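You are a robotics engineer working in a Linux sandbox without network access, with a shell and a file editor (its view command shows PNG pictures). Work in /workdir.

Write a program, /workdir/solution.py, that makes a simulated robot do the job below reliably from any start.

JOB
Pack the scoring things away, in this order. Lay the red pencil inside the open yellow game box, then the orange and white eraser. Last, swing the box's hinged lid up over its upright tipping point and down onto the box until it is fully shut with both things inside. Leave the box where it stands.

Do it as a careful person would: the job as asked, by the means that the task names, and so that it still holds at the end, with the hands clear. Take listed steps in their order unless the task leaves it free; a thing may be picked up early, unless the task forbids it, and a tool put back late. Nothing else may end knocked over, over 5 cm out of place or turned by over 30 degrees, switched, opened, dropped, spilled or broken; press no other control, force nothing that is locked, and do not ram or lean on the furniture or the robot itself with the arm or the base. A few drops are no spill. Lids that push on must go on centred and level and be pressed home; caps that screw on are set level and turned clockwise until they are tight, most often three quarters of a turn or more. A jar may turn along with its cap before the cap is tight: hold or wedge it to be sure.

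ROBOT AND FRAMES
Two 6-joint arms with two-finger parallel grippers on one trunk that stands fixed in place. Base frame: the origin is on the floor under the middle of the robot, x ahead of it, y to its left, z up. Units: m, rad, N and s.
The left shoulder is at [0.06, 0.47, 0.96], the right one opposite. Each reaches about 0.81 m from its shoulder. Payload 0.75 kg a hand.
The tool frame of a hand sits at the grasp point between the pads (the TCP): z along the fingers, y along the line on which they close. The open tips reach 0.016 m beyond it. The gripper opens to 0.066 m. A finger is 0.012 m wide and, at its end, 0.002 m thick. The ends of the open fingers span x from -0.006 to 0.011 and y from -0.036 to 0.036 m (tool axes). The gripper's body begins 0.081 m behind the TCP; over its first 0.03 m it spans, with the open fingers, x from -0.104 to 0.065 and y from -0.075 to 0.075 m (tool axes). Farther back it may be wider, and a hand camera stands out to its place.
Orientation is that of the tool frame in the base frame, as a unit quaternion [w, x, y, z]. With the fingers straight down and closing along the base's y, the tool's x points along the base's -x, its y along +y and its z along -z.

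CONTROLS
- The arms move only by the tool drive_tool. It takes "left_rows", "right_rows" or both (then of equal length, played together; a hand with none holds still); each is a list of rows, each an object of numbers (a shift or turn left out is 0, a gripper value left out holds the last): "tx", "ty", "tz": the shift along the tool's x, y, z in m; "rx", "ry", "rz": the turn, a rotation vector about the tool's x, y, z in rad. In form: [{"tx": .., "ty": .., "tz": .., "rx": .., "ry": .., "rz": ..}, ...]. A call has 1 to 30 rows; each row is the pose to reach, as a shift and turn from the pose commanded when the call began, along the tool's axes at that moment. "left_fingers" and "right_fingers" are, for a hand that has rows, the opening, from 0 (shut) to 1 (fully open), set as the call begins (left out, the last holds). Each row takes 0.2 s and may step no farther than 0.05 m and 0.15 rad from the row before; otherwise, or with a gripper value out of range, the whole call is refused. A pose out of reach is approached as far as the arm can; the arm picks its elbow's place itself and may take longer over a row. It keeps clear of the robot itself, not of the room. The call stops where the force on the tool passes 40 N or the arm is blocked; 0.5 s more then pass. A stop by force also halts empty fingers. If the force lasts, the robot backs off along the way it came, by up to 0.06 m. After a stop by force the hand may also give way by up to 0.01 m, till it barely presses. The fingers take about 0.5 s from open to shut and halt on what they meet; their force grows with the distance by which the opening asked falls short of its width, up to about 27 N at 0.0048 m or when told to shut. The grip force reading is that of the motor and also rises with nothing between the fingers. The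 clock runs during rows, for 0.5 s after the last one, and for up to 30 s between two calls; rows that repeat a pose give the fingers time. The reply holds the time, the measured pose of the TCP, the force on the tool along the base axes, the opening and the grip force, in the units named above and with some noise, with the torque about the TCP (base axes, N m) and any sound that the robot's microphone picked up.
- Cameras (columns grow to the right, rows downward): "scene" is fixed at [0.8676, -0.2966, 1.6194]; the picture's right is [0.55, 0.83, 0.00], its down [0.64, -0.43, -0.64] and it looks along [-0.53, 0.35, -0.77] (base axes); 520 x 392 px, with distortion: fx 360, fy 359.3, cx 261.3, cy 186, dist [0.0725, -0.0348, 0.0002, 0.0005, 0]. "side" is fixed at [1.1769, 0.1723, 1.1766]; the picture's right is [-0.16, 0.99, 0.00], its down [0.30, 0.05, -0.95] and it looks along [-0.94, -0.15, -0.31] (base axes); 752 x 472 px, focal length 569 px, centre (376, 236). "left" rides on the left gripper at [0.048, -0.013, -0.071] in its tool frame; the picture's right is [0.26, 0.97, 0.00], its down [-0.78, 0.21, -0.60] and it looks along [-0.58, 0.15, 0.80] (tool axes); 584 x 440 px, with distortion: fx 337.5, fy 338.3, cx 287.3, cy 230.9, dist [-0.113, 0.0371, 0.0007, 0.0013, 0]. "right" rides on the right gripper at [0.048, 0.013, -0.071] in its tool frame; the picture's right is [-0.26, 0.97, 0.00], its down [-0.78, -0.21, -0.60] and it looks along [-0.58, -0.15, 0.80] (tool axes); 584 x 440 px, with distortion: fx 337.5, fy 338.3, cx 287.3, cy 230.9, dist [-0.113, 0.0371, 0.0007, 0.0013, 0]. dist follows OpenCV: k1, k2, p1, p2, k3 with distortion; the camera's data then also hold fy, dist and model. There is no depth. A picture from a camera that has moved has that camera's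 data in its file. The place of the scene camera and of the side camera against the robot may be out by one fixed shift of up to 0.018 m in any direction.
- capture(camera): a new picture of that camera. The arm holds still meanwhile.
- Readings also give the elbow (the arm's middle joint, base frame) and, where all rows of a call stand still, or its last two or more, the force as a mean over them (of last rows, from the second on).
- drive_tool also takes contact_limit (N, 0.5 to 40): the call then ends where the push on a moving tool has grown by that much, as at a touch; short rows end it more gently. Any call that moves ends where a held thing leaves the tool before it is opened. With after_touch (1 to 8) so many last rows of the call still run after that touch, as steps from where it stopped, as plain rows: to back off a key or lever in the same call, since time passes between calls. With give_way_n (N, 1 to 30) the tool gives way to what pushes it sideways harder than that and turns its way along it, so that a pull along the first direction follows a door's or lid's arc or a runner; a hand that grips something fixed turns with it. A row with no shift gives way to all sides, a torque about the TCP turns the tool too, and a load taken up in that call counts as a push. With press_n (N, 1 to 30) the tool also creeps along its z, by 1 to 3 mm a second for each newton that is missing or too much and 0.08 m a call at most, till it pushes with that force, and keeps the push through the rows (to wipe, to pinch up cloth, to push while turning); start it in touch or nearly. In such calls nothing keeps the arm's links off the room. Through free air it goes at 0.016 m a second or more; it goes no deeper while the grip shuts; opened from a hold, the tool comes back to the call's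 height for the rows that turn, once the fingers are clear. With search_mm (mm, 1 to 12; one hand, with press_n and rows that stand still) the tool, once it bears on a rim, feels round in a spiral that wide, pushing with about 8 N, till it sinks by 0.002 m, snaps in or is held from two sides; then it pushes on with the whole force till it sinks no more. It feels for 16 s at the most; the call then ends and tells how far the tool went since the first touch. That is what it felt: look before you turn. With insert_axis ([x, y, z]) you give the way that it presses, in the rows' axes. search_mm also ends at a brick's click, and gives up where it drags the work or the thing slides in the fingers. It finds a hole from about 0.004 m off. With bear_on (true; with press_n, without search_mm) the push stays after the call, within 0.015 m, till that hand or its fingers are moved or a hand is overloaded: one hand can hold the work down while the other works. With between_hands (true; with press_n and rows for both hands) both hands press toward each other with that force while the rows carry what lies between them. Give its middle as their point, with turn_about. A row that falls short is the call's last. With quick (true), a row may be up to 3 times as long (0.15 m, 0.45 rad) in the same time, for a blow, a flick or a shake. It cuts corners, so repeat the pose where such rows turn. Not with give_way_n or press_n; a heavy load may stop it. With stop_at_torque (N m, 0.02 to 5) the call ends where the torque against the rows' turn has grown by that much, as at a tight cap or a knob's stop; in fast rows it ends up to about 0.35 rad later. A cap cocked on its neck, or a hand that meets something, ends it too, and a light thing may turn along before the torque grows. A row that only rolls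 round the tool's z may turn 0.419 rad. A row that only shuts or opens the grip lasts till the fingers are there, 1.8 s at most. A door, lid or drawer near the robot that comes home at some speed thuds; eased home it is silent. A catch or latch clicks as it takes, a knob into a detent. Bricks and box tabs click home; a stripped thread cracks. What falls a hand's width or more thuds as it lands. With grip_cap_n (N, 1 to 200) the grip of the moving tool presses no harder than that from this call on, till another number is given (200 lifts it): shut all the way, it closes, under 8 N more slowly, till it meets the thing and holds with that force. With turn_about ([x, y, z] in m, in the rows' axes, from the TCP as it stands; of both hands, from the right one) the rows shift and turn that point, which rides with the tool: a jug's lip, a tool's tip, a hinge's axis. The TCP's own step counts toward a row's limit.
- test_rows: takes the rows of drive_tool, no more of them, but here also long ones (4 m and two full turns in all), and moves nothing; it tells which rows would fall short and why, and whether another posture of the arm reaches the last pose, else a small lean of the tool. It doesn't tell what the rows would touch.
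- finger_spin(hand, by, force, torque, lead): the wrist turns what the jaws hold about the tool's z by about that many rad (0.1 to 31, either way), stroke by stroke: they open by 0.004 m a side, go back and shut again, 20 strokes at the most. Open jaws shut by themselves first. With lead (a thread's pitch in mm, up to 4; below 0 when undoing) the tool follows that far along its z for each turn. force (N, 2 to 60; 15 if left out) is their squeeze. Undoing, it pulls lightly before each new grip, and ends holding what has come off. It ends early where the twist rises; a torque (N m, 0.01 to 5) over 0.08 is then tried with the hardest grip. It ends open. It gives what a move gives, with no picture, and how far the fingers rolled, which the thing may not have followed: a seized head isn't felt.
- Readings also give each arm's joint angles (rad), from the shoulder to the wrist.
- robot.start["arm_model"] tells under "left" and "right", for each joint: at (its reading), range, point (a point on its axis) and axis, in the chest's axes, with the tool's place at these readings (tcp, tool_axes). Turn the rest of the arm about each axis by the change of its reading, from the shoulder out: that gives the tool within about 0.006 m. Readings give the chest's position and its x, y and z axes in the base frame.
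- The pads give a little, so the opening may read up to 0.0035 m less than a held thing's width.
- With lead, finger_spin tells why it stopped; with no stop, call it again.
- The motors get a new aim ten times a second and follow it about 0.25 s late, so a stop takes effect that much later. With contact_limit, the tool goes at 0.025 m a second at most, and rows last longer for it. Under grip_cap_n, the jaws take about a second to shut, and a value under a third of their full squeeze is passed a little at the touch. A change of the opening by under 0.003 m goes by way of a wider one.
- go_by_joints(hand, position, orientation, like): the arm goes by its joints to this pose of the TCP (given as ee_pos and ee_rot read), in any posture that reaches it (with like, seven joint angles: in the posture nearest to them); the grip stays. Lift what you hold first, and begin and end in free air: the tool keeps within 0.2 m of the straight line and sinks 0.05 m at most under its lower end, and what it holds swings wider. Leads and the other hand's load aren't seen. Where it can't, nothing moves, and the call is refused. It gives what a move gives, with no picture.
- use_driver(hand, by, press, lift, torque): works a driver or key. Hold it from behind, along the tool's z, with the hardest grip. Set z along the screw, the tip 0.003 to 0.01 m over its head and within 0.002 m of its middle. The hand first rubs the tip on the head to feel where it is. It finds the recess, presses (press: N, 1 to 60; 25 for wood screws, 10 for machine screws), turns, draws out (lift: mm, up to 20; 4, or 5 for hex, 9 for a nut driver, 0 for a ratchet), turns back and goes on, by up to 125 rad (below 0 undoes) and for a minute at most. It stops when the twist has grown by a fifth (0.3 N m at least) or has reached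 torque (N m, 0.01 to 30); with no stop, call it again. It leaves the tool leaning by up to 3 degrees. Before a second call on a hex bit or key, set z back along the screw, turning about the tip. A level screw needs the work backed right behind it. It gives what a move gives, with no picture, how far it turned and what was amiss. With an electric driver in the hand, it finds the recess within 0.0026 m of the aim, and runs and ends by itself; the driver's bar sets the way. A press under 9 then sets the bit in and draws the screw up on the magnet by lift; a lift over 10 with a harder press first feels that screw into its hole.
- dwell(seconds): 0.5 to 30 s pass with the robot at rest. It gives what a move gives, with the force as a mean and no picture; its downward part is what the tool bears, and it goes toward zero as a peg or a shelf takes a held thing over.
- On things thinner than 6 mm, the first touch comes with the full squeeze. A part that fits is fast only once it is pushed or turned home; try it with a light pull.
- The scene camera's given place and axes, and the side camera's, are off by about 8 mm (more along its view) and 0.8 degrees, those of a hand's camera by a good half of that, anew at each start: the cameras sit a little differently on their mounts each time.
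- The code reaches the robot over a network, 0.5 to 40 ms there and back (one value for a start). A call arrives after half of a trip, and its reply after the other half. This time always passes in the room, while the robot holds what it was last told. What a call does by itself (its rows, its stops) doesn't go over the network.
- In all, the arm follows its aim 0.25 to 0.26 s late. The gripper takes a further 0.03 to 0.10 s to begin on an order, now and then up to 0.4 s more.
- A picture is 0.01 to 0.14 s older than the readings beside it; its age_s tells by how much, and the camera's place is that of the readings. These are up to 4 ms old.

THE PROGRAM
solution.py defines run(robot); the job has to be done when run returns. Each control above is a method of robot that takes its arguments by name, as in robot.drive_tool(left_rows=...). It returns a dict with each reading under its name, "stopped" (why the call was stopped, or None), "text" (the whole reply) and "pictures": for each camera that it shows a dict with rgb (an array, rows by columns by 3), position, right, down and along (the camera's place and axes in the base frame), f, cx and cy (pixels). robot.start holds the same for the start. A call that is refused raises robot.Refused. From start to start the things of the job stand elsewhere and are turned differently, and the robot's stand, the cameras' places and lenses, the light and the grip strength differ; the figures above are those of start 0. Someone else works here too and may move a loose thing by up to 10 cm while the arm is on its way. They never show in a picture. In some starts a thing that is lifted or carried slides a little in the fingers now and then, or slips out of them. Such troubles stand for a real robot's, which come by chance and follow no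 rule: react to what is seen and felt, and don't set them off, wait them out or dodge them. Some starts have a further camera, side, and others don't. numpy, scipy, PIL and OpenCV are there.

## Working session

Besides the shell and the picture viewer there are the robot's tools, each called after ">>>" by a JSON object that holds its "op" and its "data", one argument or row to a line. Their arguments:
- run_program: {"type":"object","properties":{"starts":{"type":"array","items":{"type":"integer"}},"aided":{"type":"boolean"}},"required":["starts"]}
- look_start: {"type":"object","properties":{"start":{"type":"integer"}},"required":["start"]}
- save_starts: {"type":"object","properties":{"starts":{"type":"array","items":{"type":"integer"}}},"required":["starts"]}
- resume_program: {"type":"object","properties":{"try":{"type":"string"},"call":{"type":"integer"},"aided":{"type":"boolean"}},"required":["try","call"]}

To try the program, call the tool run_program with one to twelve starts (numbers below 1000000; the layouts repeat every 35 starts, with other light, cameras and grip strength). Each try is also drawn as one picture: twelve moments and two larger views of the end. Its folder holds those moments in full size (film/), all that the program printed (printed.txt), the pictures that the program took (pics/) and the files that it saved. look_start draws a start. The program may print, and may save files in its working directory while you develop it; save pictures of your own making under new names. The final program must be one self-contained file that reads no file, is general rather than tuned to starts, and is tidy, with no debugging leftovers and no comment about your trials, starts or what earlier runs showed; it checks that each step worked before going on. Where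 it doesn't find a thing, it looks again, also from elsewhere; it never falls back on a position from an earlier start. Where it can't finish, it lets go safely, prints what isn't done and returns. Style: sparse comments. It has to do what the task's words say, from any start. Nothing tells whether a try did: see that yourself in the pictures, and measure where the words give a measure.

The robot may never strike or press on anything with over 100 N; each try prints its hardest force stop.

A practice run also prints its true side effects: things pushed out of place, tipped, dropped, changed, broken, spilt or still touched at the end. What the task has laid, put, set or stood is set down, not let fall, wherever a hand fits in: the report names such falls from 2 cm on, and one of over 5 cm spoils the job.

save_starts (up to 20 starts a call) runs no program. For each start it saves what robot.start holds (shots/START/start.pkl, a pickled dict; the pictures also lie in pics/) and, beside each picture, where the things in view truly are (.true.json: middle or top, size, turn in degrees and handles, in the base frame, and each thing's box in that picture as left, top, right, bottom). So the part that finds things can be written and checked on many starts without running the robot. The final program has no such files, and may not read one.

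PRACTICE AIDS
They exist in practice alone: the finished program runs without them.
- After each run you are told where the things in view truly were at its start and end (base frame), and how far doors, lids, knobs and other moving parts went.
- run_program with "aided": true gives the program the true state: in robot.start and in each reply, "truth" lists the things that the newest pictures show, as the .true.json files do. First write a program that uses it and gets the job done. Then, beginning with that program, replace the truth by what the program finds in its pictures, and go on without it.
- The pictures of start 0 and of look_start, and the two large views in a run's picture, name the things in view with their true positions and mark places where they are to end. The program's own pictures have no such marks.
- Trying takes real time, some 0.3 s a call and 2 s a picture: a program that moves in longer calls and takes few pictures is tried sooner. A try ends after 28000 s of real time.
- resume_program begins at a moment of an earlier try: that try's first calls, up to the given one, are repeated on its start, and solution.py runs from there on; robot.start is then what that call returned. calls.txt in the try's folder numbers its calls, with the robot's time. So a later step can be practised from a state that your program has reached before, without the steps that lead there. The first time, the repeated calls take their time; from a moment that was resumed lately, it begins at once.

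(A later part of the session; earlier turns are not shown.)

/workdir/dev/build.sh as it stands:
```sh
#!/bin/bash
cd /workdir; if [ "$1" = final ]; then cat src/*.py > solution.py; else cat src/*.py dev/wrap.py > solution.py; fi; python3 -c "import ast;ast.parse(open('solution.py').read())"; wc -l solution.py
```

```bash
cd /workdir; cat src/n_job.py; cat dev/wrap.py
```

```text
Held = namedtuple("Held", "arm kind grip origin")


def attempt(step, *args):
    try:
        step(*args)
    except Setback as trouble:
        print(trouble)


class Job:
    def __init__(self, robot):
        self.robot, self.readings = robot, dict(robot.start)
        self.world = World({side: Chain(robot.start, side) for side in SIDES})
        self.arms = {side: Arm(robot, self.readings, self.world, side) for side in SIDES}
        self.views = {name: self.masked(name, pic) for name, pic in robot.start["pictures"].items()}
        self.lenses = dict(self.views)
        self.cells = level_grid(np.array([0.5, 0, TABLE + 0.005]), (0.27, 0.54), 0.045).reshape(-1, 3)
        self.last_seen, self.mirages, self.held = {}, [], None

    def masked(self, name, pic):
        view = View(name, pic, self.arms[name].read_joints() if name in SIDES else None)
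        for side, arm in self.arms.items():
            (T, elbow, wrist), opening = arm.chain.links(arm.read_joints()), arm.get("opening")
            if side == name:
                view.cover_fingers(inv(T) @ view.given, finger_balls(opening))
            else:
                hand = np.r_[finger_balls(opening), body_balls(side, opening)]
                limbs, thick = limb_balls(arm.chain, elbow, wrist)
                view.cover_balls(np.r_[apply(T, hand[:, :3]), limbs], np.r_[hand[:, 3] + 0.005, thick])
        return view

    def picture(self, name):
        self.views[name] = self.masked(name, self.robot.capture(camera=name)["pictures"][name])
        return self.views[name]

    def fixed_pictures(self):
        return [self.picture(name) for name in self.views if name not in SIDES]

    def use(self, side):
        for other, arm in self.arms.items():
            if other != side:
                arm.park()
        return self.arms.get(side)

    def box_marks(self):
        return apply(self.world.box, box_outline(self.world.lid, 3)[0] + 0.006 * UP)

    def take_in(self, view):
        fits, _ = self.world.observe(view)
        note_glasses(self.world, view)
        note_clutter(self.world, view)
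        return fits

    def survey(self):
        """The fixed cameras' pictures; the box is found anew if they do not show it as it was."""
        views = self.fixed_pictures()
        if not any([self.take_in(view) for view in views]):
            self.world.find_lid(views) or self.world.find_box(views)
        return views

    def box_moved(self):
        before = self.box_marks()
        self.survey()
        return np.linalg.norm(self.box_marks() - before, axis=1).mean() > 0.015

    def hemmed_in(self, text):
        self.world.daring = min(self.world.daring + 1 / 3, 1)
        return Setback(text)

    def look(self, targets, weights, reach, side=None, eyes=()):
        """Takes a hand's picture that shows the targets, and some of the box to tie it to."""
        marks = self.box_marks()
        targets, weights = np.r_[targets, marks], np.r_[weights / np.sum(weights), np.full(len(marks), 0.4 / len(marks))]
        options = {s: arm.plan.vantage(self.lenses[s], arm.joints(), targets, weights, reach, eyes)
                   for s, arm in self.arms.items() if side in (s, None)}
        side = max(options, key=lambda s: options[s][1] + 0.3 * SIDES[s] * np.average(targets[:, 1], weights=weights))
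        if options[side][0] is None:
            raise Setback("there is no place to look from")
        arm = self.use(side)
        arm.go(options[side][0])
        if arm.get("opening") < MAX_GAP - 0.004:
            arm.fingers(MAX_GAP)
        view = self.picture(side)
        self.take_in(view)
        return view

    def look_at(self, kind, thing, eyes):
        ends = apply(thing, [[x * kind.size[0] / 2, 0, 0.008] for x in np.linspace(-1.2, 1.2, 7)])
        a = np.linspace(0, 2 * np.pi, 10, endpoint=False)
        around = thing[:3, 3] + np.c_[0.13 * np.cos(a), 0.13 * np.sin(a), 0 * a + 0.04]
        return self.look(np.r_[ends, around], np.r_[np.full(7, 1.0), np.full(10, 0.2)], (0.22, 0.36), eyes=eyes)

    def look_at_box(self, side=None):
        marks = self.box_marks()
        return self.look(marks, np.ones(len(marks)), (0.3, 0.42), side)

    def find_box(self):
        for arm in self.arms.values():
            arm.follow(arm.home[None], 0.04)
        if self.world.find_box(self.fixed_pictures()):
            return
        for turn in (0.9, 1.3):
            for side, arm in self.arms.items():
                arm.follow(arm.home[None] - [turn * SIDES[side], 0, 0, 0, 0, 0], 0.04)
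                view = self.picture(side)
                arm.follow(arm.home[None], 0.04)
                if self.world.find_box([view] + self.fixed_pictures()):
                    return
        raise Setback("the box is not in sight")

    def doubts(self, kind, thing):
        return sum(k == kind and gap(T, thing)[0] < 0.04 for k, T in self.mirages)

    def believed(self, kind, view):
        """The picture's sightings, less trusted out of reach and where a closer look showed nothing."""
        found = []
        for s in sightings(self.world, view, kind):
            doubt = 0.2 * self.doubts(kind, s.pose)
            far = min(np.linalg.norm(arm.chain.shoulder[:2] - s.pose[:2, 3]) for arm in self.arms.values())
            found.append(s._replace(score=s.score - doubt - ramp(far, 0.72, 0.85) - ramp(s.pose[0, 3], 0.22, 0.18)))
        return sorted((s for s in found if s.score > 0.3), key=lambda s: -s.score)

    def locate(self, kind):
        """Finds the thing and confirms it from close by; None if it is nowhere in sight."""
        unseen = np.exp(-4 * np.abs(inside_by(self.cells, self.world.box) + 0.08))
        leads = [Sighting(self.last_seen[kind], 0.7, 1)] if kind in self.last_seen else []
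        eyes, surveyed = [], False
        for _ in range(9):
            if not leads and not surveyed:
                self.use(None)
                surveyed = True
                for view in self.survey():
                    unseen *= 1 - 0.9 * sight(self.world, view, self.cells, view.T) ** 0.25
                    leads = merged(leads + self.believed(kind, view))
            lead = leads[0] if leads else None
            view = self.look_at(kind, lead.pose, eyes) if lead else self.look(self.cells, unseen ** 2, (0.28, 0.45))
            eyes.append(view.T[:3, 3])
            unseen *= 1 - 0.9 * sight(self.world, view, self.cells, view.T) ** 0.5
            found = self.believed(kind, view)
            for s in found[:1]:
                expected = lead and gap(s.pose, lead.pose)[0] < 0.05
                if s.seen > 0.7 and s.score > (0.35 if expected else 0.65) and gap(s.pose, view.T)[0] < 0.46:
                    self.last_seen[kind] = s.pose
                    return s.pose
            leads = merged(found + [s._replace(score=min(s.score, 1.2) - 0.45 * (s is lead)) for s in leads])
        return None

    def depth_in_tray(self, kind, thing):
        ends = apply(thing, [[x * (kind.size[0] / 2 - 0.008), 0, 0] for x in (-1, 1)])
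        return inside_by(ends, self.world.box).min()

    def other_rest(self):
        return PROPPED if self.world.lid > LEANING else WIDE_OPEN

    def choose(self, kind, thing, swings):
        """The next move's cost, side and grasp; with no grasp, the lid has to be swung to its other rest first."""
        lid, other, effort = self.world.lid, self.other_rest(), 1.8 * (1 + swings)
        ways = [(0, True, lambda arm: arm.plan.transfer(kind, thing, arm.joints(), lid))]
        if self.depth_in_tray(kind, thing) < 0 or lid < LEANING:
            ways += [(effort, False, lambda arm: arm.plan.transfer(kind, thing, arm.joints(), other))]
        if self.depth_in_tray(kind, thing) < 0:
            ways += [(3, True, lambda arm: arm.plan.detour(kind, thing)),
                     (effort + 6, False, lambda arm: (arm.plan.grasps(kind, thing, other) + [Grasp(np.inf)])[0])]
        best = np.inf, None, None
        for extra, at_once, plan in ways:
            for side, arm in self.arms.items():
                if extra * 1.6 < best[0]:
                    grasp = plan(arm)
                    if grasp.cost + extra < best[0]:
                        best = grasp.cost + extra, side, grasp if at_once else None
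        return best

    def pick(self, arm, kind, thing, grasp):
        """Pinches the thing after a last look from just above it, and lifts it."""
        arm.fingers(grasp.opening, 1)
        arm.go(grasp.path[-1])
        view = self.picture(arm.side)
        self.take_in(view)
        near = sightings(self.world, view, kind, thing[:3, 3], (0.17, 0.17))
        if not near:
            self.mirages.append((kind, thing))
            # What farther looks keep showing in one place is worth a pinch.
            if self.doubts(kind, thing) < 2:
                raise Setback(f"the {kind.name} is not under the hand")
        self.last_seen[kind] = near[0].pose if near else thing
        D = inv(thing) @ self.last_seen[kind]
        along, across, turn = D[0, 3], D[1, 3], wrap(2 * np.arctan2(D[1, 0], D[0, 0])) / 2
        if abs(along) > 0.035 or abs(across) > 0.022 or abs(turn) > 0.4:
            raise Setback(f"the {kind.name} has moved")
        line = thing @ flat(along if kind.orange else 0, across, turn, 0) @ inv(thing) @ arm.chain.fk(grasp.path)
        (path,), (cost,) = arm.plan.rate_lines(line[None], grasp.opening, grace=0.006)
        if cost == np.inf or arm.plan.room(grasp.place.path, kind.size[1], thing_balls(kind, grasp.grip)).spare.min() < -0.008:
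            raise self.hemmed_in(f"there is too little room for the {kind.name}")
        arm.follow(path[-1:])
        arm.follow(path[:0:-1], 0.008)
        self.settle(arm, thing[2, 3])
        if abs(arm.tool()[2, 1]) > 0.12:
            # The lower tip of rolled fingers rises as they close.
            arm.fingers(kind.size[1] + RELEASE)
            arm.touch_down(thing[2, 3])
        arm.fingers(0, 4)
        if not kind.held[0] < arm.get("opening") < kind.held[1]:
            self.mirages.append((kind, thing))
            arm.fingers(grasp.opening)
            raise Setback(f"the fingers missed the {kind.name}")
        self.held = Held(arm, kind, grasp.grip, Place(0, path, self.last_seen[kind]))
        arm.follow(path[1:], 0.008)

    def settle(self, arm, floor):
        height = arm.touch_down(floor)
        if abs(height - floor) < 0.007:
            self.world.correct(self.world.tip_slope(arm.side, arm.joints())[2:], np.array([floor - height]), 0.002)
        return height - floor

    def lay(self, planned):
        """Takes the held thing to the tray, or to the planned spot outside, and sets it down. Returns whether it is the tray."""
        arm, kind, grip, _ = self.held
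        if inside_by(planned.spot[:3, 3], self.world.box) < 0:
            self.carry(planned)
            self.set_down(planned)
            return False
        for _ in range(3):
            place = arm.plan.place(kind, grip, arm.joints(), later=ERASER if kind is PENCIL else None)
            if place.cost == np.inf or (self.world.lid < LEANING and arm.route(place.path[-1], thing_balls(kind, grip)).cost > LONG_WAY):
                place = planned
            if place is None:
                break
            self.carry(place)
            if not self.box_moved():
                self.set_down(place)
                return True
            planned = None
        raise Setback("the box has moved")

    def check_hold(self):
        arm, kind, grip, _ = self.held
        if arm.get("opening") < kind.held[0]:
            T, self.held = arm.tool() @ grip, None
            self.last_seen[kind] = flat(*T[:2, 3], np.arctan2(T[1, 0], T[0, 0]), ground(self.world, T[:2, 3]))
            raise Setback(f"the {kind.name} slipped out")

    def carry(self, place):
        self.check_hold()
        arm, load = self.held.arm, thing_balls(self.held.kind, self.held.grip)
        arm.take(arm.route(place.path[-1], load).path, load)
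        self.check_hold()

    def set_down(self, place):
        arm = self.held.arm
        arm.line(shifted(arm.chain.fk(place.path[0]), 0.013 * UP), 0.01)
        self.check_hold()
        self.last_seen[self.held.kind] = place.spot
        self.release(place.spot[2, 3])

    def release(self, floor):
        arm = self.held.arm
        arm.touch_down(floor, pull=0.55)
        self.check_hold()
        self.held, lift = None, abs(arm.tool()[2, 1]) * RELEASE / 2
        arm.send([shifted(arm.aim, lift * UP)] * 3, arm.get("opening") + RELEASE + 0.002)
        self.rise(arm)

    def rise(self, arm):
        """Lifts the fingers clear of the table, straight up or back along themselves."""
        T, height = arm.tool(), TABLE + HOVER + 0.01 - arm.tip_height()
        if height > 0.005:
            ends = [shifted(T, height * way) for way in (UP, T[:3, 2] / min(T[2, 2], -0.5))]
            spare = arm.plan.room(arm.chain.ik(np.array(ends))[0], arm.get("opening")).spare
            arm.line(ends[int(spare[1] > spare[0] + 0.003 and spare[0] < 0.01)])

    def put_back(self):
        self.check_hold()
        self.rise(self.held.arm)
        origin = self.held.origin
        self.carry(origin)
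        self.set_down(origin)

    def put_down_here(self):
        arm = self.held.arm
        arm.line(shifted(arm.tool(), -0.005 * UP), 0.004)
        self.release(ground(self.world, arm.tool()[:3, 3]))

    def recover(self):
        """Sets down what a hand holds and draws the fingers up."""
        for remedy in (self.put_back, self.put_down_here):
            if self.held:
                attempt(remedy)
        for arm in self.arms.values():
            attempt(self.rise, arm)

    def pack(self, kind):
        """Lays the thing in the tray and sees it lie there. One that fell in, or lies at a wall, is laid anew if it can be."""
        laid, searches, swings = False, 0, 0
        for left in range(16, -1, -1):
            try:
                thing = self.locate(kind)
                if thing is None:
                    searches += 1
                    self.mirages.clear()
                    if searches == 3:
                        break
                    self.swing(self.other_rest())
                    continue
                depth = self.depth_in_tray(kind, thing)
                settled = (laid and depth > 0.012) or (left < 4 and depth > 0)
                cost, side, grasp = (np.inf, None, None) if settled else self.choose(kind, thing, swings)
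                if cost == np.inf and depth > -0.002:
                    self.world.laid[kind] = thing
                    return
                if cost == np.inf:
                    raise self.hemmed_in(f"no hand can get at the {kind.name}")
                if grasp is None:
                    swings += 1
                    self.swing(self.other_rest())
                elif left:
                    self.pick(self.use(side), kind, thing, grasp)
                    laid, swings = False, 0
                    laid = self.lay(grasp.place)
                    self.world.daring = 0.0
            except Setback as trouble:
                print(f"{kind.name}: {trouble}")
                self.recover()
                if self.held:
                    break
                if swings or searches:
                    attempt(self.find_lid)
        raise Setback(f"the {kind.name} is not in the box")

    def best_swing(self, end):
        plans = {side: arm.plan.swing(min(self.world.lid, WIDE_OPEN), end) for side, arm in self.arms.items()}
        side = min(plans, key=lambda s: plans[s].cost)
        return side, plans[side]

    def swing(self, end):
        """Leads the lid to an angle (0: down to the rim) with the open fingers astride its side edge."""
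        side, plan = self.best_swing(end)
        if plan.cost < np.inf:
            hand = apply(self.world.box @ fork(plan.edge, plan.flip, *plan.steps[[0, -1]].T)[0], [[0, 0, 0], [0, 0, -0.1], [0, 0, -0.2]])
            under = np.c_[hand.reshape(-1, 3)[:, :2], np.full(6, TABLE + 0.05)]
            targets = np.r_[under, self.box_marks()]
            self.look(targets, np.r_[np.full(6, 4), np.ones(len(targets) - 6)], (0.35, 0.5), side)
            side, plan = self.best_swing(end)
        if plan.cost == np.inf:
            raise self.hemmed_in("no hand can lead the lid")
        arm, steps = self.use(side), plan.steps

        def at(step, **options):
            T, opening = fork(plan.edge, plan.flip, *np.transpose(step), **options)
            return arm.chain.ik(self.world.box @ T)[0], np.max(opening)

        arm.fingers(at(steps[0])[1] + 0.012, 1)
        arm.go(at(steps[0], out=np.array(1.0))[0])
        if not self.take_in(self.picture(side)) and self.box_moved():
            raise Setback("the box has moved")
        steps[0, 0] = self.world.lid
        arm.follow(at(steps[0], out=np.ones(1))[0])
        arm.follow(at(steps[0], out=np.linspace(1, 0, 6))[0], 0.01)
        carry = 1 if not end else -1 if end == PROPPED else 0
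        for i in range(0, len(steps) - 1, 3):
            s = np.linspace(i, min(i + 3, len(steps) - 1), 10)
            piece = np.stack([np.interp(s, range(len(steps)), c) for c in steps.T], 1)
            path, opening = at(piece, carry=carry * ramp(s, len(steps) - 3, len(steps) - 1))
            arm.follow(path, 0.016, opening)
            self.world.set_box([3], piece[-1, 0], 0.05)
        if end:
            arm.follow(at(steps[-1:])[0], 0.006, at(steps[-1])[1] + 0.008)
            arm.follow(at(steps[-1], out=np.linspace(0, 1, 6))[0], 0.01)
        else:
            arm.follow(arm.chain.ik(self.world.box @ let_down(plan.edge, plan.flip, *steps[-1, 1:]))[0], 0.004)
        self.world.set_box([3], end if end > 1.3 else 0, 0.05)
        self.find_lid()

    def find_lid(self):
        """Finds the lid's angle with the fixed cameras; where it is not as expected, a hand's picture decides."""
        expected, views = self.world.lid, self.fixed_pictures()
        self.world.loosen(0.006, 0.025)
        if not self.world.find_lid(views) or abs(self.world.lid - expected) > 0.12:
            self.world.find_lid([self.look_at_box()] + views)

    def shut(self):
        for _ in range(5):
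            try:
                if self.world.lid > 0.25:
                    ends = (0, PROPPED, 0.25, 0.35, 0.5) if self.world.lid > LEANING else (0, 0.25, 0.35, 0.5)
                    self.swing(next((end for end in ends if self.best_swing(end)[1].cost < np.inf), 0))
                elif self.press():
                    return
            except Setback as trouble:
                print(f"lid: {trouble}")
                self.recover()
                attempt(self.find_lid)
        raise Setback("the lid is not shut")

    def press(self):
        """Presses the lid home. Returns whether it then looks shut."""
        spots = {side: arm.plan.press(arm.joints()) for side, arm in self.arms.items()}
        side = min(spots, key=lambda s: spots[s].cost)
        if spots[side].cost == np.inf:
            raise Setback("no hand reaches the lid")
        arm, path = self.use(side), spots[side].path
        arm.go(path[-1])
        arm.fingers(0, 1)
        arm.follow(path[::-1], 0.008)
        height = arm.touch_down(TABLE + HINGE_Z, 2) - TABLE - HINGE_Z
        arm.follow(path, 0.015)
        arm.fingers(MAX_GAP, 1)
        self.world.loosen(lid=0.03)
        self.look_at_box(side)
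        return height < 0.008 and self.world.lid < 0.03


def run(robot):
    job = Job(robot)
    steps = [("finding the box", job.find_box), ("the pencil", lambda: job.pack(PENCIL)),
             ("the eraser", lambda: job.pack(ERASER)), ("the lid", job.shut)]
    try:
        while steps:
            steps[0][1]()
            steps.pop(0)
    except (Setback, robot.Refused) as trouble:
        print(f"Not done: {', '.join(name for name, _ in steps)} ({trouble}).")
    try:
        job.recover()
        job.use(None)
    except (Setback, robot.Refused) as trouble:
        print(f"The hands are not parked ({trouble}).")


import os, pickle, sys, threading, time, traceback
_run = run
_print, _trace, _notes = print, [], []
def print(*a, **k):
    l = ' '.join(map(str, a)); _trace.append(l); open('trace.txt', 'a').write(l + '\n')
    if not l.lstrip().startswith('#') or 'stopped' in l or 'short' in l: _print(l[:200], flush=True)
NO_SIDE = lambda st: int(st['pictures']['scene']['rgb'].sum()) % 2 == 0
class Spy:
    def __init__(s, robot):
        s.r, s.start, s.Refused = robot, robot.start, robot.Refused
        s.last = {k: v for k, v in robot.start.items() if k not in ('pictures', 'arm_model')}
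        s.log, s.moves, s.busy, s.job, s.n = [], [], None, None, 0
        threading.Thread(target=s.watch, daemon=True).start()
    def watch(s):
        while True:
            threading.Event().wait(5)
            if s.busy and time.time() - s.busy > 240:
                print('WATCHDOG', flush=True); os._exit(3)
    def call(s, name, **kw):
        s.busy = time.time(); r = getattr(s.r, name)(**kw); s.busy = None; s.n += 1
        s.last.update({k: v for k, v in r.items() if k != 'pictures'}); return r
    def drive_tool(s, **kw):
        r = s.call('drive_tool', **kw); side = 'left' if 'left_rows' in kw else 'right'
        who = [f.name for f in traceback.extract_stack()[-5:-1]]
        s.moves.append(dict(n=s.n, side=side, who=who, rows=len(kw[side + '_rows']), r={k: v for k, v in r.items() if k not in ('pictures', 'text')}, aim=s.job.arms[side].aim.copy(), last=kw[side + '_rows'][-1]))
        for l in r['text'].split('\n'):
            if 'heard' in l or 'short' in l or 'stopped' in l: print('   #%d' % s.n, '/'.join(who), l[:300])
        return r
    def capture(s, camera):
        r = s.call('capture', camera=camera); e = dict(s.last); e['pic'] = dict(r['pictures'][camera]); e['cam'] = camera
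        e['tag'] = '/'.join(f.name for f in traceback.extract_stack()[-5:-2]); e['file'] = 'c%03d.png' % len(s.log); e['n'] = s.n
        W = s.job.world; e['x'], e['P'], e['laid'] = W.x.copy(), W.P.copy(), {k.name: v for k, v in W.laid.items()}
        cv2.imwrite(e['file'], e['pic'].pop('rgb')[:, :, ::-1]); s.log.append(e); return r
def _show(x):
    if isinstance(x, np.ndarray) and x.shape == (4, 4): return '(%.3f %.3f %.3f %.0f)' % (*x[:3, 3], np.degrees(np.arctan2(x[1, 0], x[0, 0])))
    if isinstance(x, Kind): return x.name
    if isinstance(x, Arm): return x.side
    if isinstance(x, View): return x.name
    if isinstance(x, Grasp): return 'grasp(c%.2f pitch %.0f open %.3f %s)' % (x.cost, np.degrees(x.pitch), x.opening, _show(x.place))
    if isinstance(x, Place): return 'place(c%.2f %s)' % (x.cost, _show(x.spot))
    if isinstance(x, Swing): return 'swing(c%.2f e%d f%d %s)' % (x.cost, x.edge, x.flip, '' if x.steps is None else np.round(x.steps[[0, -1]], 2).tolist())
    if isinstance(x, Route): return 'route(c%.2f n%d)' % (x.cost, 0 if x.path is None else len(x.path))

    if isinstance(x, Sighting): return '%s s%.2f v%.2f' % (_show(x.pose), x.score, x.seen)
    if isinstance(x, (list, tuple)): return '[' + ', '.join(map(_show, x)) + ']'
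    if isinstance(x, np.ndarray): return 'arr' if x.size > 8 else str(np.round(x, 3).tolist())
    if isinstance(x, float): return '%.4f' % x
    return str(x)
def run(robot):
    spy = Spy(robot); quiet = [0]
    if NO_SIDE(robot.start): spy.start = dict(robot.start, pictures={k: v for k, v in robot.start['pictures'].items() if k != 'side'})
    print('side', 'side' in robot.start['pictures'], 'used', 'side' in spy.start['pictures'])
    def trace(owner, name, inner=True):
        f = owner[name] if isinstance(owner, dict) else getattr(owner, name); skip = 0 if isinstance(owner, dict) else 1
        def g(*a, **k):
            quiet[0] += not inner
            try: r = f(*a, **k)
            finally: quiet[0] -= not inner
            if not quiet[0]:
                W = spy.job.world; x = ' box %.3f %.3f %.1f lid %.1f c%03d g%s' % (*W.x[:2], *np.degrees(W.x[2:4]), len(spy.log) - 1, [np.round(g[:2], 2).tolist() for g in W.glasses]) if owner is World else ''
                print('#%d t%.0f' % (spy.n, spy.last['time_s']), name, _show([v for v in a[skip:] if not isinstance(v, World)]), '->', _show(r), x, flush=True)
            return r
        if isinstance(owner, dict): owner[name] = g
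        else: setattr(owner, name, g)
    init = Job.__init__
    def keep(self, r): spy.job = self; init(self, r)
    Job.__init__ = keep
    for n in ('locate', 'pick', 'settle', 'lay', 'swing', 'press', 'best_swing', 'believed', 'box_moved'): trace(Job, n, n != 'believed')
    trace(Job, 'choose', False); trace(World, 'observe'); trace(World, 'find_box', False); trace(World, 'find_lid', False)
    trace(Planner, 'place'); trace(Planner, 'aside', False); trace(Arm, 'touch_down'); trace(Arm, 'route'); trace(globals(), 'sightings')
    try: _run(spy)
    except Exception: traceback.print_exc(file=sys.stdout); print(traceback.format_exc())
    print('END t', spy.last['time_s'], 'calls', spy.n, 'pics', len(spy.log), 'cpu %.0f' % time.process_time())
    pickle.dump({'start': {k: v for k, v in robot.start.items() if k != 'pictures'}, 'log': spy.log, 'moves': spy.moves}, open('log.pkl', 'wb'))
```

```bash
cd /workdir; cat dev/chk.py; ls runs/024_start235 | head -60; python3 dev/chk.py 024_start235 024_start237 024_start238 024_start239 024_start240 024_start241 024_start244 024_start258
```

```text
exec(open('/workdir/dev/common.py').read())
ims=[]
for d in sys.argv[1:]:
    D=pickle.load(open('runs/'+d+'/log.pkl','rb')); L=D['log']
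    k=max(i for i,e in enumerate(L) if 'look_at' in e['tag'] and 'look_at_box' not in e['tag'])
    for e in (L[k],L[-1]):
        im=bgr(cv2.imread('runs/'+d+'/'+e['file'])[:,:,::-1]); cv2.putText(im,d,(5,30),0,1,(0,255,0),2); ims.append(im)
sheet(ims,4,'/tmp/a.png',(330,248))
c000.png
c001.png
c002.png
c003.png
c004.png
c005.png
c006.png
c007.png
c008.png
c009.png
c010.png
c011.png
c012.png
c013.png
c014.png
c015.png
c016.png
c017.png
c018.png
c019.png
c020.png
c021.png
c022.png
calls.txt
film
film.png
log.pkl
pics
printed.txt
solution.py
trace.txt
```

View /tmp/a.png

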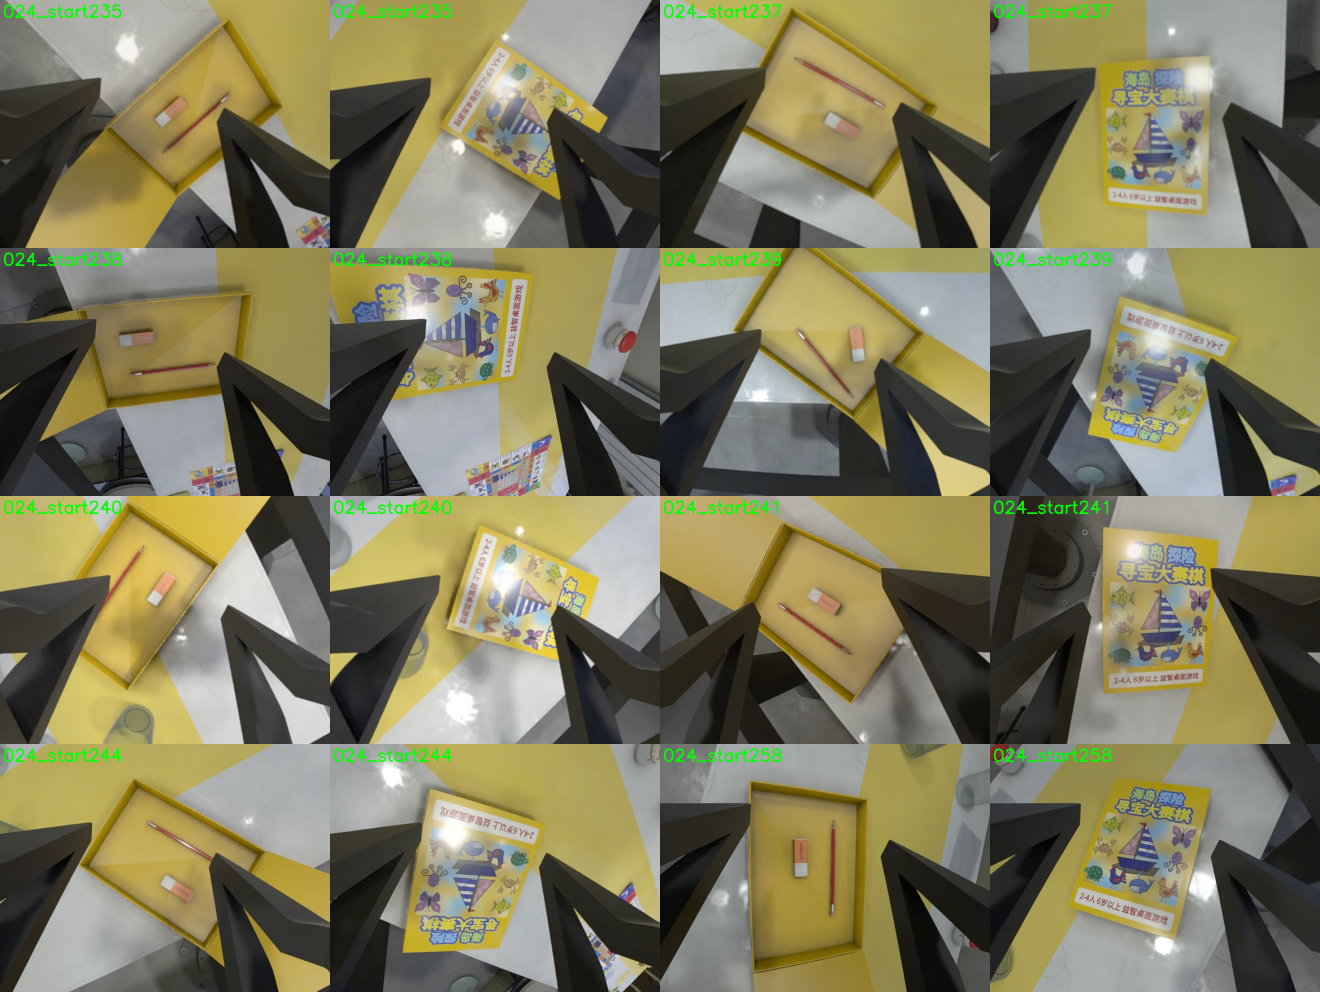

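```bash
cd /workdir; dev/build.sh; diff solution.py runs/024_start235/solution.py && echo same
```

```text
1723 solution.py
same
```

>>> {"op": "run_program", "data": {
  "starts": [260,261,262,263,264,265,266,267,268,269,270,271]
}}

```text
start 260: the program ran to its end; ended at 226 s after 120 calls; force stops 0; side effects: none; picture: runs/025_start260/film.png
truly, at the start (base frame, m): pencil middle [0.344, -0.25, 0.744], turned 97.0 degrees; game box top [0.55, -0.046, 0.743], turned 30.0 degrees; eraser middle [0.406, 0.396, 0.746], turned 74.0 degrees; game box lid middle [0.415, 0.183, 0.85], turned to 150.0 degrees (shut 0.0, open 150.0)
truly, at the end (base frame, m): pencil middle [0.568, -0.061, 0.748], turned -88.0 degrees; game box top [0.557, -0.044, 0.743], turned 32.0 degrees; eraser middle [0.501, 0.023, 0.75], turned 76.0 degrees; game box lid middle [0.56, -0.049, 0.777], turned to -0.0 degrees (shut 0.0, open 150.0); blue-backed golden carp card middle [0.405, -0.602, 0.746]; blue-backed golden pheasant card middle [0.407, -0.603, 0.745]; blue-backed green carp card middle [0.408, -0.598, 0.745]; blue-backed grey heron card middle [0.408, -0.594, 0.744]; blue-backed brown snail card middle [0.408, -0.606, 0.744]; blue-backed green snail card middle [0.406, -0.592, 0.742]; yellow-backed silver whale card middle [0.403, -0.496, 0.746]; blue-backed blue whale card middle [0.403, -0.593, 0.741]; blue-backed red beetle card middle [0.406, -0.607, 0.743]; blue-backed yellow fish card middle [0.404, -0.609, 0.742]; yellow-backed starfish card middle [0.407, -0.503, 0.742]
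truly, parts that move: game box lid turns from 0 (shut) to 150 (open) degrees: 150 at the start, -0 to 150 on the way, -0 at the end; dial turns from 0 (shut) to 355 (open) degrees: 0 at the start, 0 to 0 on the way, 0 at the end
side True used False
END t 226.3 calls 120 pics 15 cpu 28

start 261: the program ran to its end; ended at 244 s after 136 calls; force stops 0; side effects: none; picture: runs/025_start261/film.png
truly, at the start (base frame, m): pencil middle [0.426, -0.299, 0.744], turned 154.0 degrees; game box top [0.433, -0.019, 0.743], turned 20.0 degrees; eraser middle [0.428, 0.221, 0.746], turned -156.0 degrees; game box lid middle [0.344, 0.232, 0.85], turned to 150.0 degrees (shut 0.0, open 150.0); game box middle [0.433, -0.019, 0.758], turned 20.0 degrees
truly, at the end (base frame, m): pencil middle [0.394, -0.025, 0.748], turned 111.0 degrees; game box top [0.441, -0.02, 0.743], turned 20.0 degrees; eraser middle [0.488, -0.068, 0.75], turned -76.0 degrees; game box lid middle [0.443, -0.025, 0.777], turned to -0.0 degrees (shut 0.0, open 150.0); yellow-backed silver whale card middle [0.403, -0.697, 0.746]; yellow-backed golden moth card middle [0.4, -0.697, 0.744]; yellow-backed red crane card middle [0.402, -0.698, 0.745]; yellow-backed night moth card middle [0.399, -0.697, 0.743]; yellow-backed speckled hen card middle [0.401, -0.7, 0.744]; yellow-backed sand crab card middle [0.397, -0.699, 0.742]
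truly, parts that move: game box lid turns from 0 (shut) to 150 (open) degrees: 150 at the start, -0 to 150 on the way, -0 at the end
side True used True
END t 243.5 calls 136 pics 21 cpu 38

start 262: the program ran to its end; ended at 256 s after 141 calls; force stops 0; side effects: none; picture: runs/025_start262/film.png
truly, at the start (base frame, m): pencil middle [0.449, -0.207, 0.744], turned 155.0 degrees; game box top [0.446, 0.077, 0.743], turned 151.0 degrees; eraser middle [0.452, 0.424, 0.746], turned -101.0 degrees; game box lid middle [0.317, -0.156, 0.85], turned to 150.0 degrees (shut 0.0, open 150.0); game box middle [0.446, 0.077, 0.758], turned 151.0 degrees
truly, at the end (base frame, m): pencil middle [0.419, 0.113, 0.748], turned 60.0 degrees; game box top [0.454, 0.079, 0.743], turned 149.0 degrees; eraser middle [0.451, 0.099, 0.75], turned 60.0 degrees; game box lid middle [0.457, 0.085, 0.777], turned to -0.0 degrees (shut 0.0, open 150.0); blue-backed golden carp card middle [0.305, -0.502, 0.746]; blue-backed golden pheasant card middle [0.307, -0.503, 0.745]; blue-backed brown snail card middle [0.308, -0.506, 0.744]; blue-backed green carp card middle [0.308, -0.498, 0.745]; blue-backed yellow fish card middle [0.304, -0.509, 0.742]; blue-backed grey heron card middle [0.308, -0.494, 0.744]; blue-backed green snail card middle [0.306, -0.492, 0.742]; blue-backed blue whale card middle [0.303, -0.493, 0.741]; blue play note middle [0.372, -0.702, 0.741]
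truly, parts that move: game box lid turns from 0 (shut) to 150 (open) degrees: 150 at the start, -0 to 150 on the way, -0 at the end; dial turns from 0 (shut) to 355 (open) degrees: 0 at the start, 0 to 0 on the way, 0 at the end
side True used False
pencil: the right arm has no free path
END t 256.3 calls 141 pics 17 cpu 34

start 263: the program ran to its end; ended at 226 s after 121 calls; force stops 0; side effects: none; picture: runs/025_start263/film.png
truly, at the start (base frame, m): pencil middle [0.326, -0.342, 0.744], turned 101.0 degrees; game box top [0.425, 0.053, 0.743], turned 178.0 degrees; eraser middle [0.313, 0.292, 0.746], turned -176.0 degrees; game box lid middle [0.418, -0.213, 0.85], turned to 150.0 degrees (shut 0.0, open 150.0); game box middle [0.425, 0.053, 0.758], turned 178.0 degrees
truly, at the end (base frame, m): game box top [0.433, 0.054, 0.743], turned 178.0 degrees; game box lid middle [0.433, 0.06, 0.777], turned to -0.0 degrees (shut 0.0, open 150.0); yellow-backed silver whale card middle [0.353, -0.547, 0.746]; blue-backed golden carp card middle [0.354, -0.652, 0.746]; blue-backed green carp card middle [0.357, -0.648, 0.745]; blue-backed grey heron card middle [0.357, -0.644, 0.744]; blue-backed golden pheasant card middle [0.357, -0.653, 0.745]; blue-backed brown snail card middle [0.357, -0.656, 0.744]; blue-backed yellow fish card middle [0.353, -0.659, 0.742]
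truly, parts that move: game box lid turns from 0 (shut) to 150 (open) degrees: 150 at the start, -0 to 150 on the way, -0 at the end; dial turns from 0 (shut) to 355 (open) degrees: 0 at the start, 0 to 0 on the way, 0 at the end
side True used True
END t 225.6 calls 121 pics 21 cpu 37

start 264: the program ran to its end; ended at 243 s after 124 calls; force stops 0; side effects: none; picture: runs/025_start264/film.png
truly, at the start (base frame, m): pencil middle [0.383, -0.158, 0.744], turned -25.0 degrees; game box top [0.481, 0.096, 0.743], turned 102.0 degrees; eraser middle [0.474, 0.345, 0.746], turned -5.0 degrees; game box lid middle [0.221, 0.041, 0.85], turned to 150.0 degrees (shut 0.0, open 150.0); yellow-backed silver whale card middle [0.403, -0.496, 0.746]; yellow-backed red crane card middle [0.403, -0.498, 0.745]; yellow-backed golden moth card middle [0.401, -0.497, 0.744]; yellow-backed night moth card middle [0.4, -0.497, 0.743]; yellow-backed speckled hen card middle [0.402, -0.5, 0.744]; yellow-backed sand crab card middle [0.398, -0.499, 0.742]; yellow-backed turtle card middle [0.396, -0.501, 0.741]; yellow-backed purple crab card middle [0.394, -0.499, 0.74]; yellow-backed starfish card middle [0.407, -0.503, 0.742]; yellow-backed dark blue hen card middle [0.406, -0.504, 0.741]; blue-backed golden carp card middle [0.405, -0.602, 0.746]; blue-backed grey heron card middle [0.408, -0.594, 0.744]
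truly, at the end (base frame, m): game box top [0.485, 0.092, 0.743], turned 102.0 degrees; game box lid middle [0.49, 0.093, 0.777], turned to -0.0 degrees (shut 0.0, open 150.0); blue-backed golden carp card middle [0.405, -0.602, 0.746]; blue-backed golden pheasant card middle [0.407, -0.603, 0.745]; blue-backed green carp card middle [0.408, -0.598, 0.745]; yellow-backed silver whale card middle [0.403, -0.496, 0.746]; blue-backed grey heron card middle [0.408, -0.594, 0.744]; yellow-backed red crane card middle [0.403, -0.498, 0.745]; blue-backed green snail card middle [0.406, -0.592, 0.742]; blue-backed brown snail card middle [0.408, -0.606, 0.744]; yellow-backed speckled hen card middle [0.402, -0.5, 0.744]; blue-backed blue whale card middle [0.403, -0.593, 0.741]; blue-backed red beetle card middle [0.406, -0.607, 0.743]; yellow-backed turtle card middle [0.396, -0.501, 0.741]; blue-backed yellow fish card middle [0.404, -0.609, 0.742]; yellow-backed starfish card middle [0.407, -0.503, 0.742]
truly, parts that move: game box lid turns from 0 (shut) to 150 (open) degrees: 150 at the start, -0 to 150 on the way, -0 at the end; dial turns from 0 (shut) to 355 (open) degrees: 0 at the start, 0 to 0 on the way, 0 at the end
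side True used True
pencil: the pencil is not under the hand
END t 242.8 calls 124 pics 23 cpu 45

start 265: the program ran to its end; ended at 409 s after 201 calls; force stops 0; side effects: none; picture: runs/025_start265/film.png
truly, at the start (base frame, m): pencil middle [0.406, -0.28, 0.744], turned -171.0 degrees; game box top [0.519, 0.003, 0.743], turned 164.0 degrees; eraser middle [0.321, 0.268, 0.746], turned -23.0 degrees; game box lid middle [0.447, -0.253, 0.85], turned to 150.0 degrees (shut 0.0, open 150.0)
truly, at the end (base frame, m): pencil middle [0.471, 0.001, 0.748], turned -103.0 degrees; game box top [0.521, -0.004, 0.743], turned 167.0 degrees; eraser middle [0.561, 0.046, 0.75], turned 79.0 degrees; game box lid middle [0.523, 0.002, 0.777], turned to -0.0 degrees (shut 0.0, open 150.0); yellow-backed silver whale card middle [0.353, -0.547, 0.746]; yellow-backed red crane card middle [0.352, -0.548, 0.745]; yellow-backed speckled hen card middle [0.351, -0.55, 0.744]; yellow-backed starfish card middle [0.356, -0.553, 0.742]; yellow-backed turtle card middle [0.345, -0.551, 0.741]; yellow-backed dark blue hen card middle [0.355, -0.554, 0.741]; blue-backed golden carp card middle [0.354, -0.652, 0.746]; blue-backed green carp card middle [0.357, -0.648, 0.745]; blue-backed grey heron card middle [0.357, -0.644, 0.744]; blue-backed golden pheasant card middle [0.357, -0.653, 0.745]; blue-backed green snail card middle [0.355, -0.642, 0.742]; blue-backed brown snail card middle [0.357, -0.656, 0.744]
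truly, parts that move: game box lid turns from 0 (shut) to 150 (open) degrees: 150 at the start, -0 to 150 on the way, -0 at the end; dial turns from 0 (shut) to 355 (open) degrees: 0 at the start, 0 to 0 on the way, 0 at the end
side True used False
END t 408.6 calls 201 pics 28 cpu 75

start 266: the program ran to its end; ended at 206 s after 120 calls; force stops 0; side effects: none; picture: runs/025_start266/film.png
truly, at the start (base frame, m): pencil middle [0.362, -0.311, 0.744], turned 63.0 degrees; game box top [0.46, -0.042, 0.743], turned -129.0 degrees; eraser middle [0.582, 0.158, 0.746], turned -34.0 degrees; game box lid middle [0.667, -0.209, 0.85], turned to 150.0 degrees (shut 0.0, open 150.0)
truly, at the end (base frame, m): pencil middle [0.41, -0.055, 0.748], turned 138.0 degrees; game box top [0.461, -0.035, 0.743], turned -131.0 degrees; eraser middle [0.438, 0.006, 0.75], turned -40.0 degrees; game box lid middle [0.456, -0.031, 0.777], turned to -0.0 degrees (shut 0.0, open 150.0)
truly, parts that move: game box lid turns from 0 (shut) to 150 (open) degrees: 150 at the start, -0 to 150 on the way, -0 at the end; dial turns from 0 (shut) to 355 (open) degrees: 0 at the start, 0 to 0 on the way, 0 at the end
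side True used False
END t 206.3 calls 120 pics 15 cpu 27

start 267: the program ran to its end; ended at 227 s after 127 calls; force stops 0; side effects: none; picture: runs/025_start267/film.png
truly, at the start (base frame, m): pencil middle [0.493, -0.251, 0.744], turned 167.0 degrees; game box top [0.495, 0.099, 0.743], turned 91.0 degrees; eraser middle [0.446, 0.294, 0.746], turned 47.0 degrees; game box lid middle [0.229, 0.094, 0.85], turned to 150.0 degrees (shut 0.0, open 150.0)
truly, at the end (base frame, m): game box top [0.501, 0.094, 0.743], turned 91.0 degrees; game box lid middle [0.507, 0.094, 0.777], turned to -0.0 degrees (shut 0.0, open 150.0); blue-backed golden carp card middle [0.355, -0.552, 0.746]; blue-backed golden pheasant card middle [0.357, -0.553, 0.745]; blue-backed green carp card middle [0.358, -0.548, 0.745]; blue-backed brown snail card middle [0.358, -0.556, 0.744]; blue-backed grey heron card middle [0.358, -0.544, 0.744]; blue-backed green snail card middle [0.356, -0.542, 0.742]; yellow-backed silver whale card middle [0.353, -0.446, 0.746]; yellow-backed golden moth card middle [0.351, -0.447, 0.744]; yellow-backed starfish card middle [0.357, -0.453, 0.742]; yellow-backed purple crab card middle [0.344, -0.449, 0.74]
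truly, parts that move: game box lid turns from 0 (shut) to 150 (open) degrees: 150 at the start, -0 to 150 on the way, -0 at the end; dial turns from 0 (shut) to 355 (open) degrees: 0 at the start, 0 to 0 on the way, 0 at the end
side True used True
END t 226.6 calls 127 pics 21 cpu 38

start 268: the program ran to its end; ended at 237 s after 123 calls; force stops 0; side effects: none; picture: runs/025_start268/film.png
truly, at the start (base frame, m): pencil middle [0.455, -0.224, 0.744], turned 133.0 degrees; game box top [0.475, 0.077, 0.743], turned 90.0 degrees; eraser middle [0.429, 0.304, 0.746], turned -97.0 degrees; game box lid middle [0.209, 0.078, 0.85], turned to 150.0 degrees (shut 0.0, open 150.0)
truly, at the end (base frame, m): pencil middle [0.45, 0.022, 0.748], turned -167.0 degrees; game box top [0.48, 0.073, 0.743], turned 89.0 degrees; eraser middle [0.425, 0.086, 0.75], turned -152.0 degrees; game box lid middle [0.486, 0.073, 0.777], turned to -0.0 degrees (shut 0.0, open 150.0); yellow-backed silver whale card middle [0.353, -0.546, 0.746]; yellow-backed golden moth card middle [0.351, -0.547, 0.744]; yellow-backed speckled hen card middle [0.352, -0.55, 0.744]; yellow-backed starfish card middle [0.357, -0.553, 0.742]; yellow-backed turtle card middle [0.346, -0.551, 0.741]; blue-backed golden carp card middle [0.355, -0.652, 0.746]; blue-backed green carp card middle [0.358, -0.648, 0.745]; blue-backed grey heron card middle [0.358, -0.644, 0.744]; blue-backed golden pheasant card middle [0.357, -0.653, 0.745]; blue-backed green snail card middle [0.356, -0.642, 0.742]; blue-backed blue whale card middle [0.353, -0.643, 0.741]; blue-backed brown snail card middle [0.358, -0.656, 0.744]
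truly, parts that move: game box lid turns from 0 (shut) to 150 (open) degrees: 150 at the start, -0 to 150 on the way, -0 at the end
side True used False
END t 237.4 calls 123 pics 18 cpu 34

start 269: the program ran to its end; ended at 204 s after 118 calls; force stops 0; side effects: none; picture: runs/025_start269/film.png
truly, at the start (base frame, m): pencil middle [0.303, -0.209, 0.744], turned 161.0 degrees; game box top [0.45, 0.013, 0.743], turned -41.0 degrees; eraser middle [0.637, 0.319, 0.746], turned 141.0 degrees; game box lid middle [0.624, 0.215, 0.85], turned to 150.0 degrees (shut 0.0, open 150.0)
truly, at the end (base frame, m): pencil middle [0.473, -0.003, 0.748], turned 66.0 degrees; game box top [0.454, 0.007, 0.743], turned -39.0 degrees; eraser middle [0.38, -0.012, 0.75], turned 49.0 degrees; game box lid middle [0.45, 0.002, 0.777], turned to -0.0 degrees (shut 0.0, open 150.0)
truly, parts that move: game box lid turns from 0 (shut) to 150 (open) degrees: 150 at the start, -0 to 150 on the way, -0 at the end; dial turns from 0 (shut) to 355 (open) degrees: 0 at the start, 0 to 0 on the way, 0 at the end
side True used False
END t 204.4 calls 118 pics 15 cpu 29

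start 270: the program ran to its end; ended at 215 s after 123 calls; force stops 0; side effects: none; picture: runs/025_start270/film.png
truly, at the start (base frame, m): pencil middle [0.509, -0.191, 0.744], turned -160.0 degrees; game box top [0.49, 0.112, 0.743], turned 91.0 degrees; eraser middle [0.521, 0.33, 0.746], turned -153.0 degrees; game box lid middle [0.224, 0.108, 0.85], turned to 150.0 degrees (shut 0.0, open 150.0)
truly, at the end (base frame, m): game box top [0.493, 0.101, 0.743], turned 90.0 degrees; game box lid middle [0.499, 0.101, 0.777], turned to -0.0 degrees (shut 0.0, open 150.0); yellow-backed silver whale card middle [0.453, -0.547, 0.746]; yellow-backed red crane card middle [0.452, -0.548, 0.745]; yellow-backed speckled hen card middle [0.451, -0.55, 0.744]; yellow-backed turtle card middle [0.445, -0.551, 0.741]; yellow-backed starfish card middle [0.456, -0.553, 0.742]; yellow-backed dark blue hen card middle [0.455, -0.554, 0.741]
truly, parts that move: game box lid turns from 0 (shut) to 150 (open) degrees: 150 at the start, -0 to 150 on the way, -0 at the end; dial turns from 0 (shut) to 355 (open) degrees: 0 at the start, 0 to 0 on the way, 0 at the end
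side True used True
END t 215.3 calls 123 pics 21 cpu 34

start 271: the program ran to its end; ended at 230 s after 129 calls; force stops 0; side effects: none; picture: runs/025_start271/film.png
truly, at the start (base frame, m): pencil middle [0.426, -0.289, 0.744], turned -134.0 degrees; game box top [0.455, -0.04, 0.743], turned 49.0 degrees; eraser middle [0.475, 0.201, 0.746], turned 73.0 degrees; game box lid middle [0.253, 0.133, 0.85], turned to 150.0 degrees (shut 0.0, open 150.0)
truly, at the end (base frame, m): pencil middle [0.446, -0.066, 0.748], turned -40.0 degrees; game box top [0.46, -0.036, 0.743], turned 50.0 degrees; eraser middle [0.446, 0.038, 0.75], turned 139.0 degrees; game box lid middle [0.465, -0.039, 0.777], turned to -0.0 degrees (shut 0.0, open 150.0); yellow-backed silver whale card middle [0.353, -0.546, 0.746]; yellow-backed starfish card middle [0.357, -0.553, 0.742]; blue-backed golden carp card middle [0.355, -0.652, 0.746]; blue-backed green carp card middle [0.358, -0.648, 0.745]; blue-backed grey heron card middle [0.358, -0.644, 0.744]; blue-backed golden pheasant card middle [0.357, -0.653, 0.745]; blue-backed green snail card middle [0.356, -0.642, 0.742]; blue-backed brown snail card middle [0.358, -0.656, 0.744]; blue-backed yellow fish card middle [0.354, -0.659, 0.742]
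truly, parts that move: game box lid turns from 0 (shut) to 150 (open) degrees: 150 at the start, -0 to 150 on the way, -0 at the end
side True used True
END t 230.4 calls 129 pics 21 cpu 37
```

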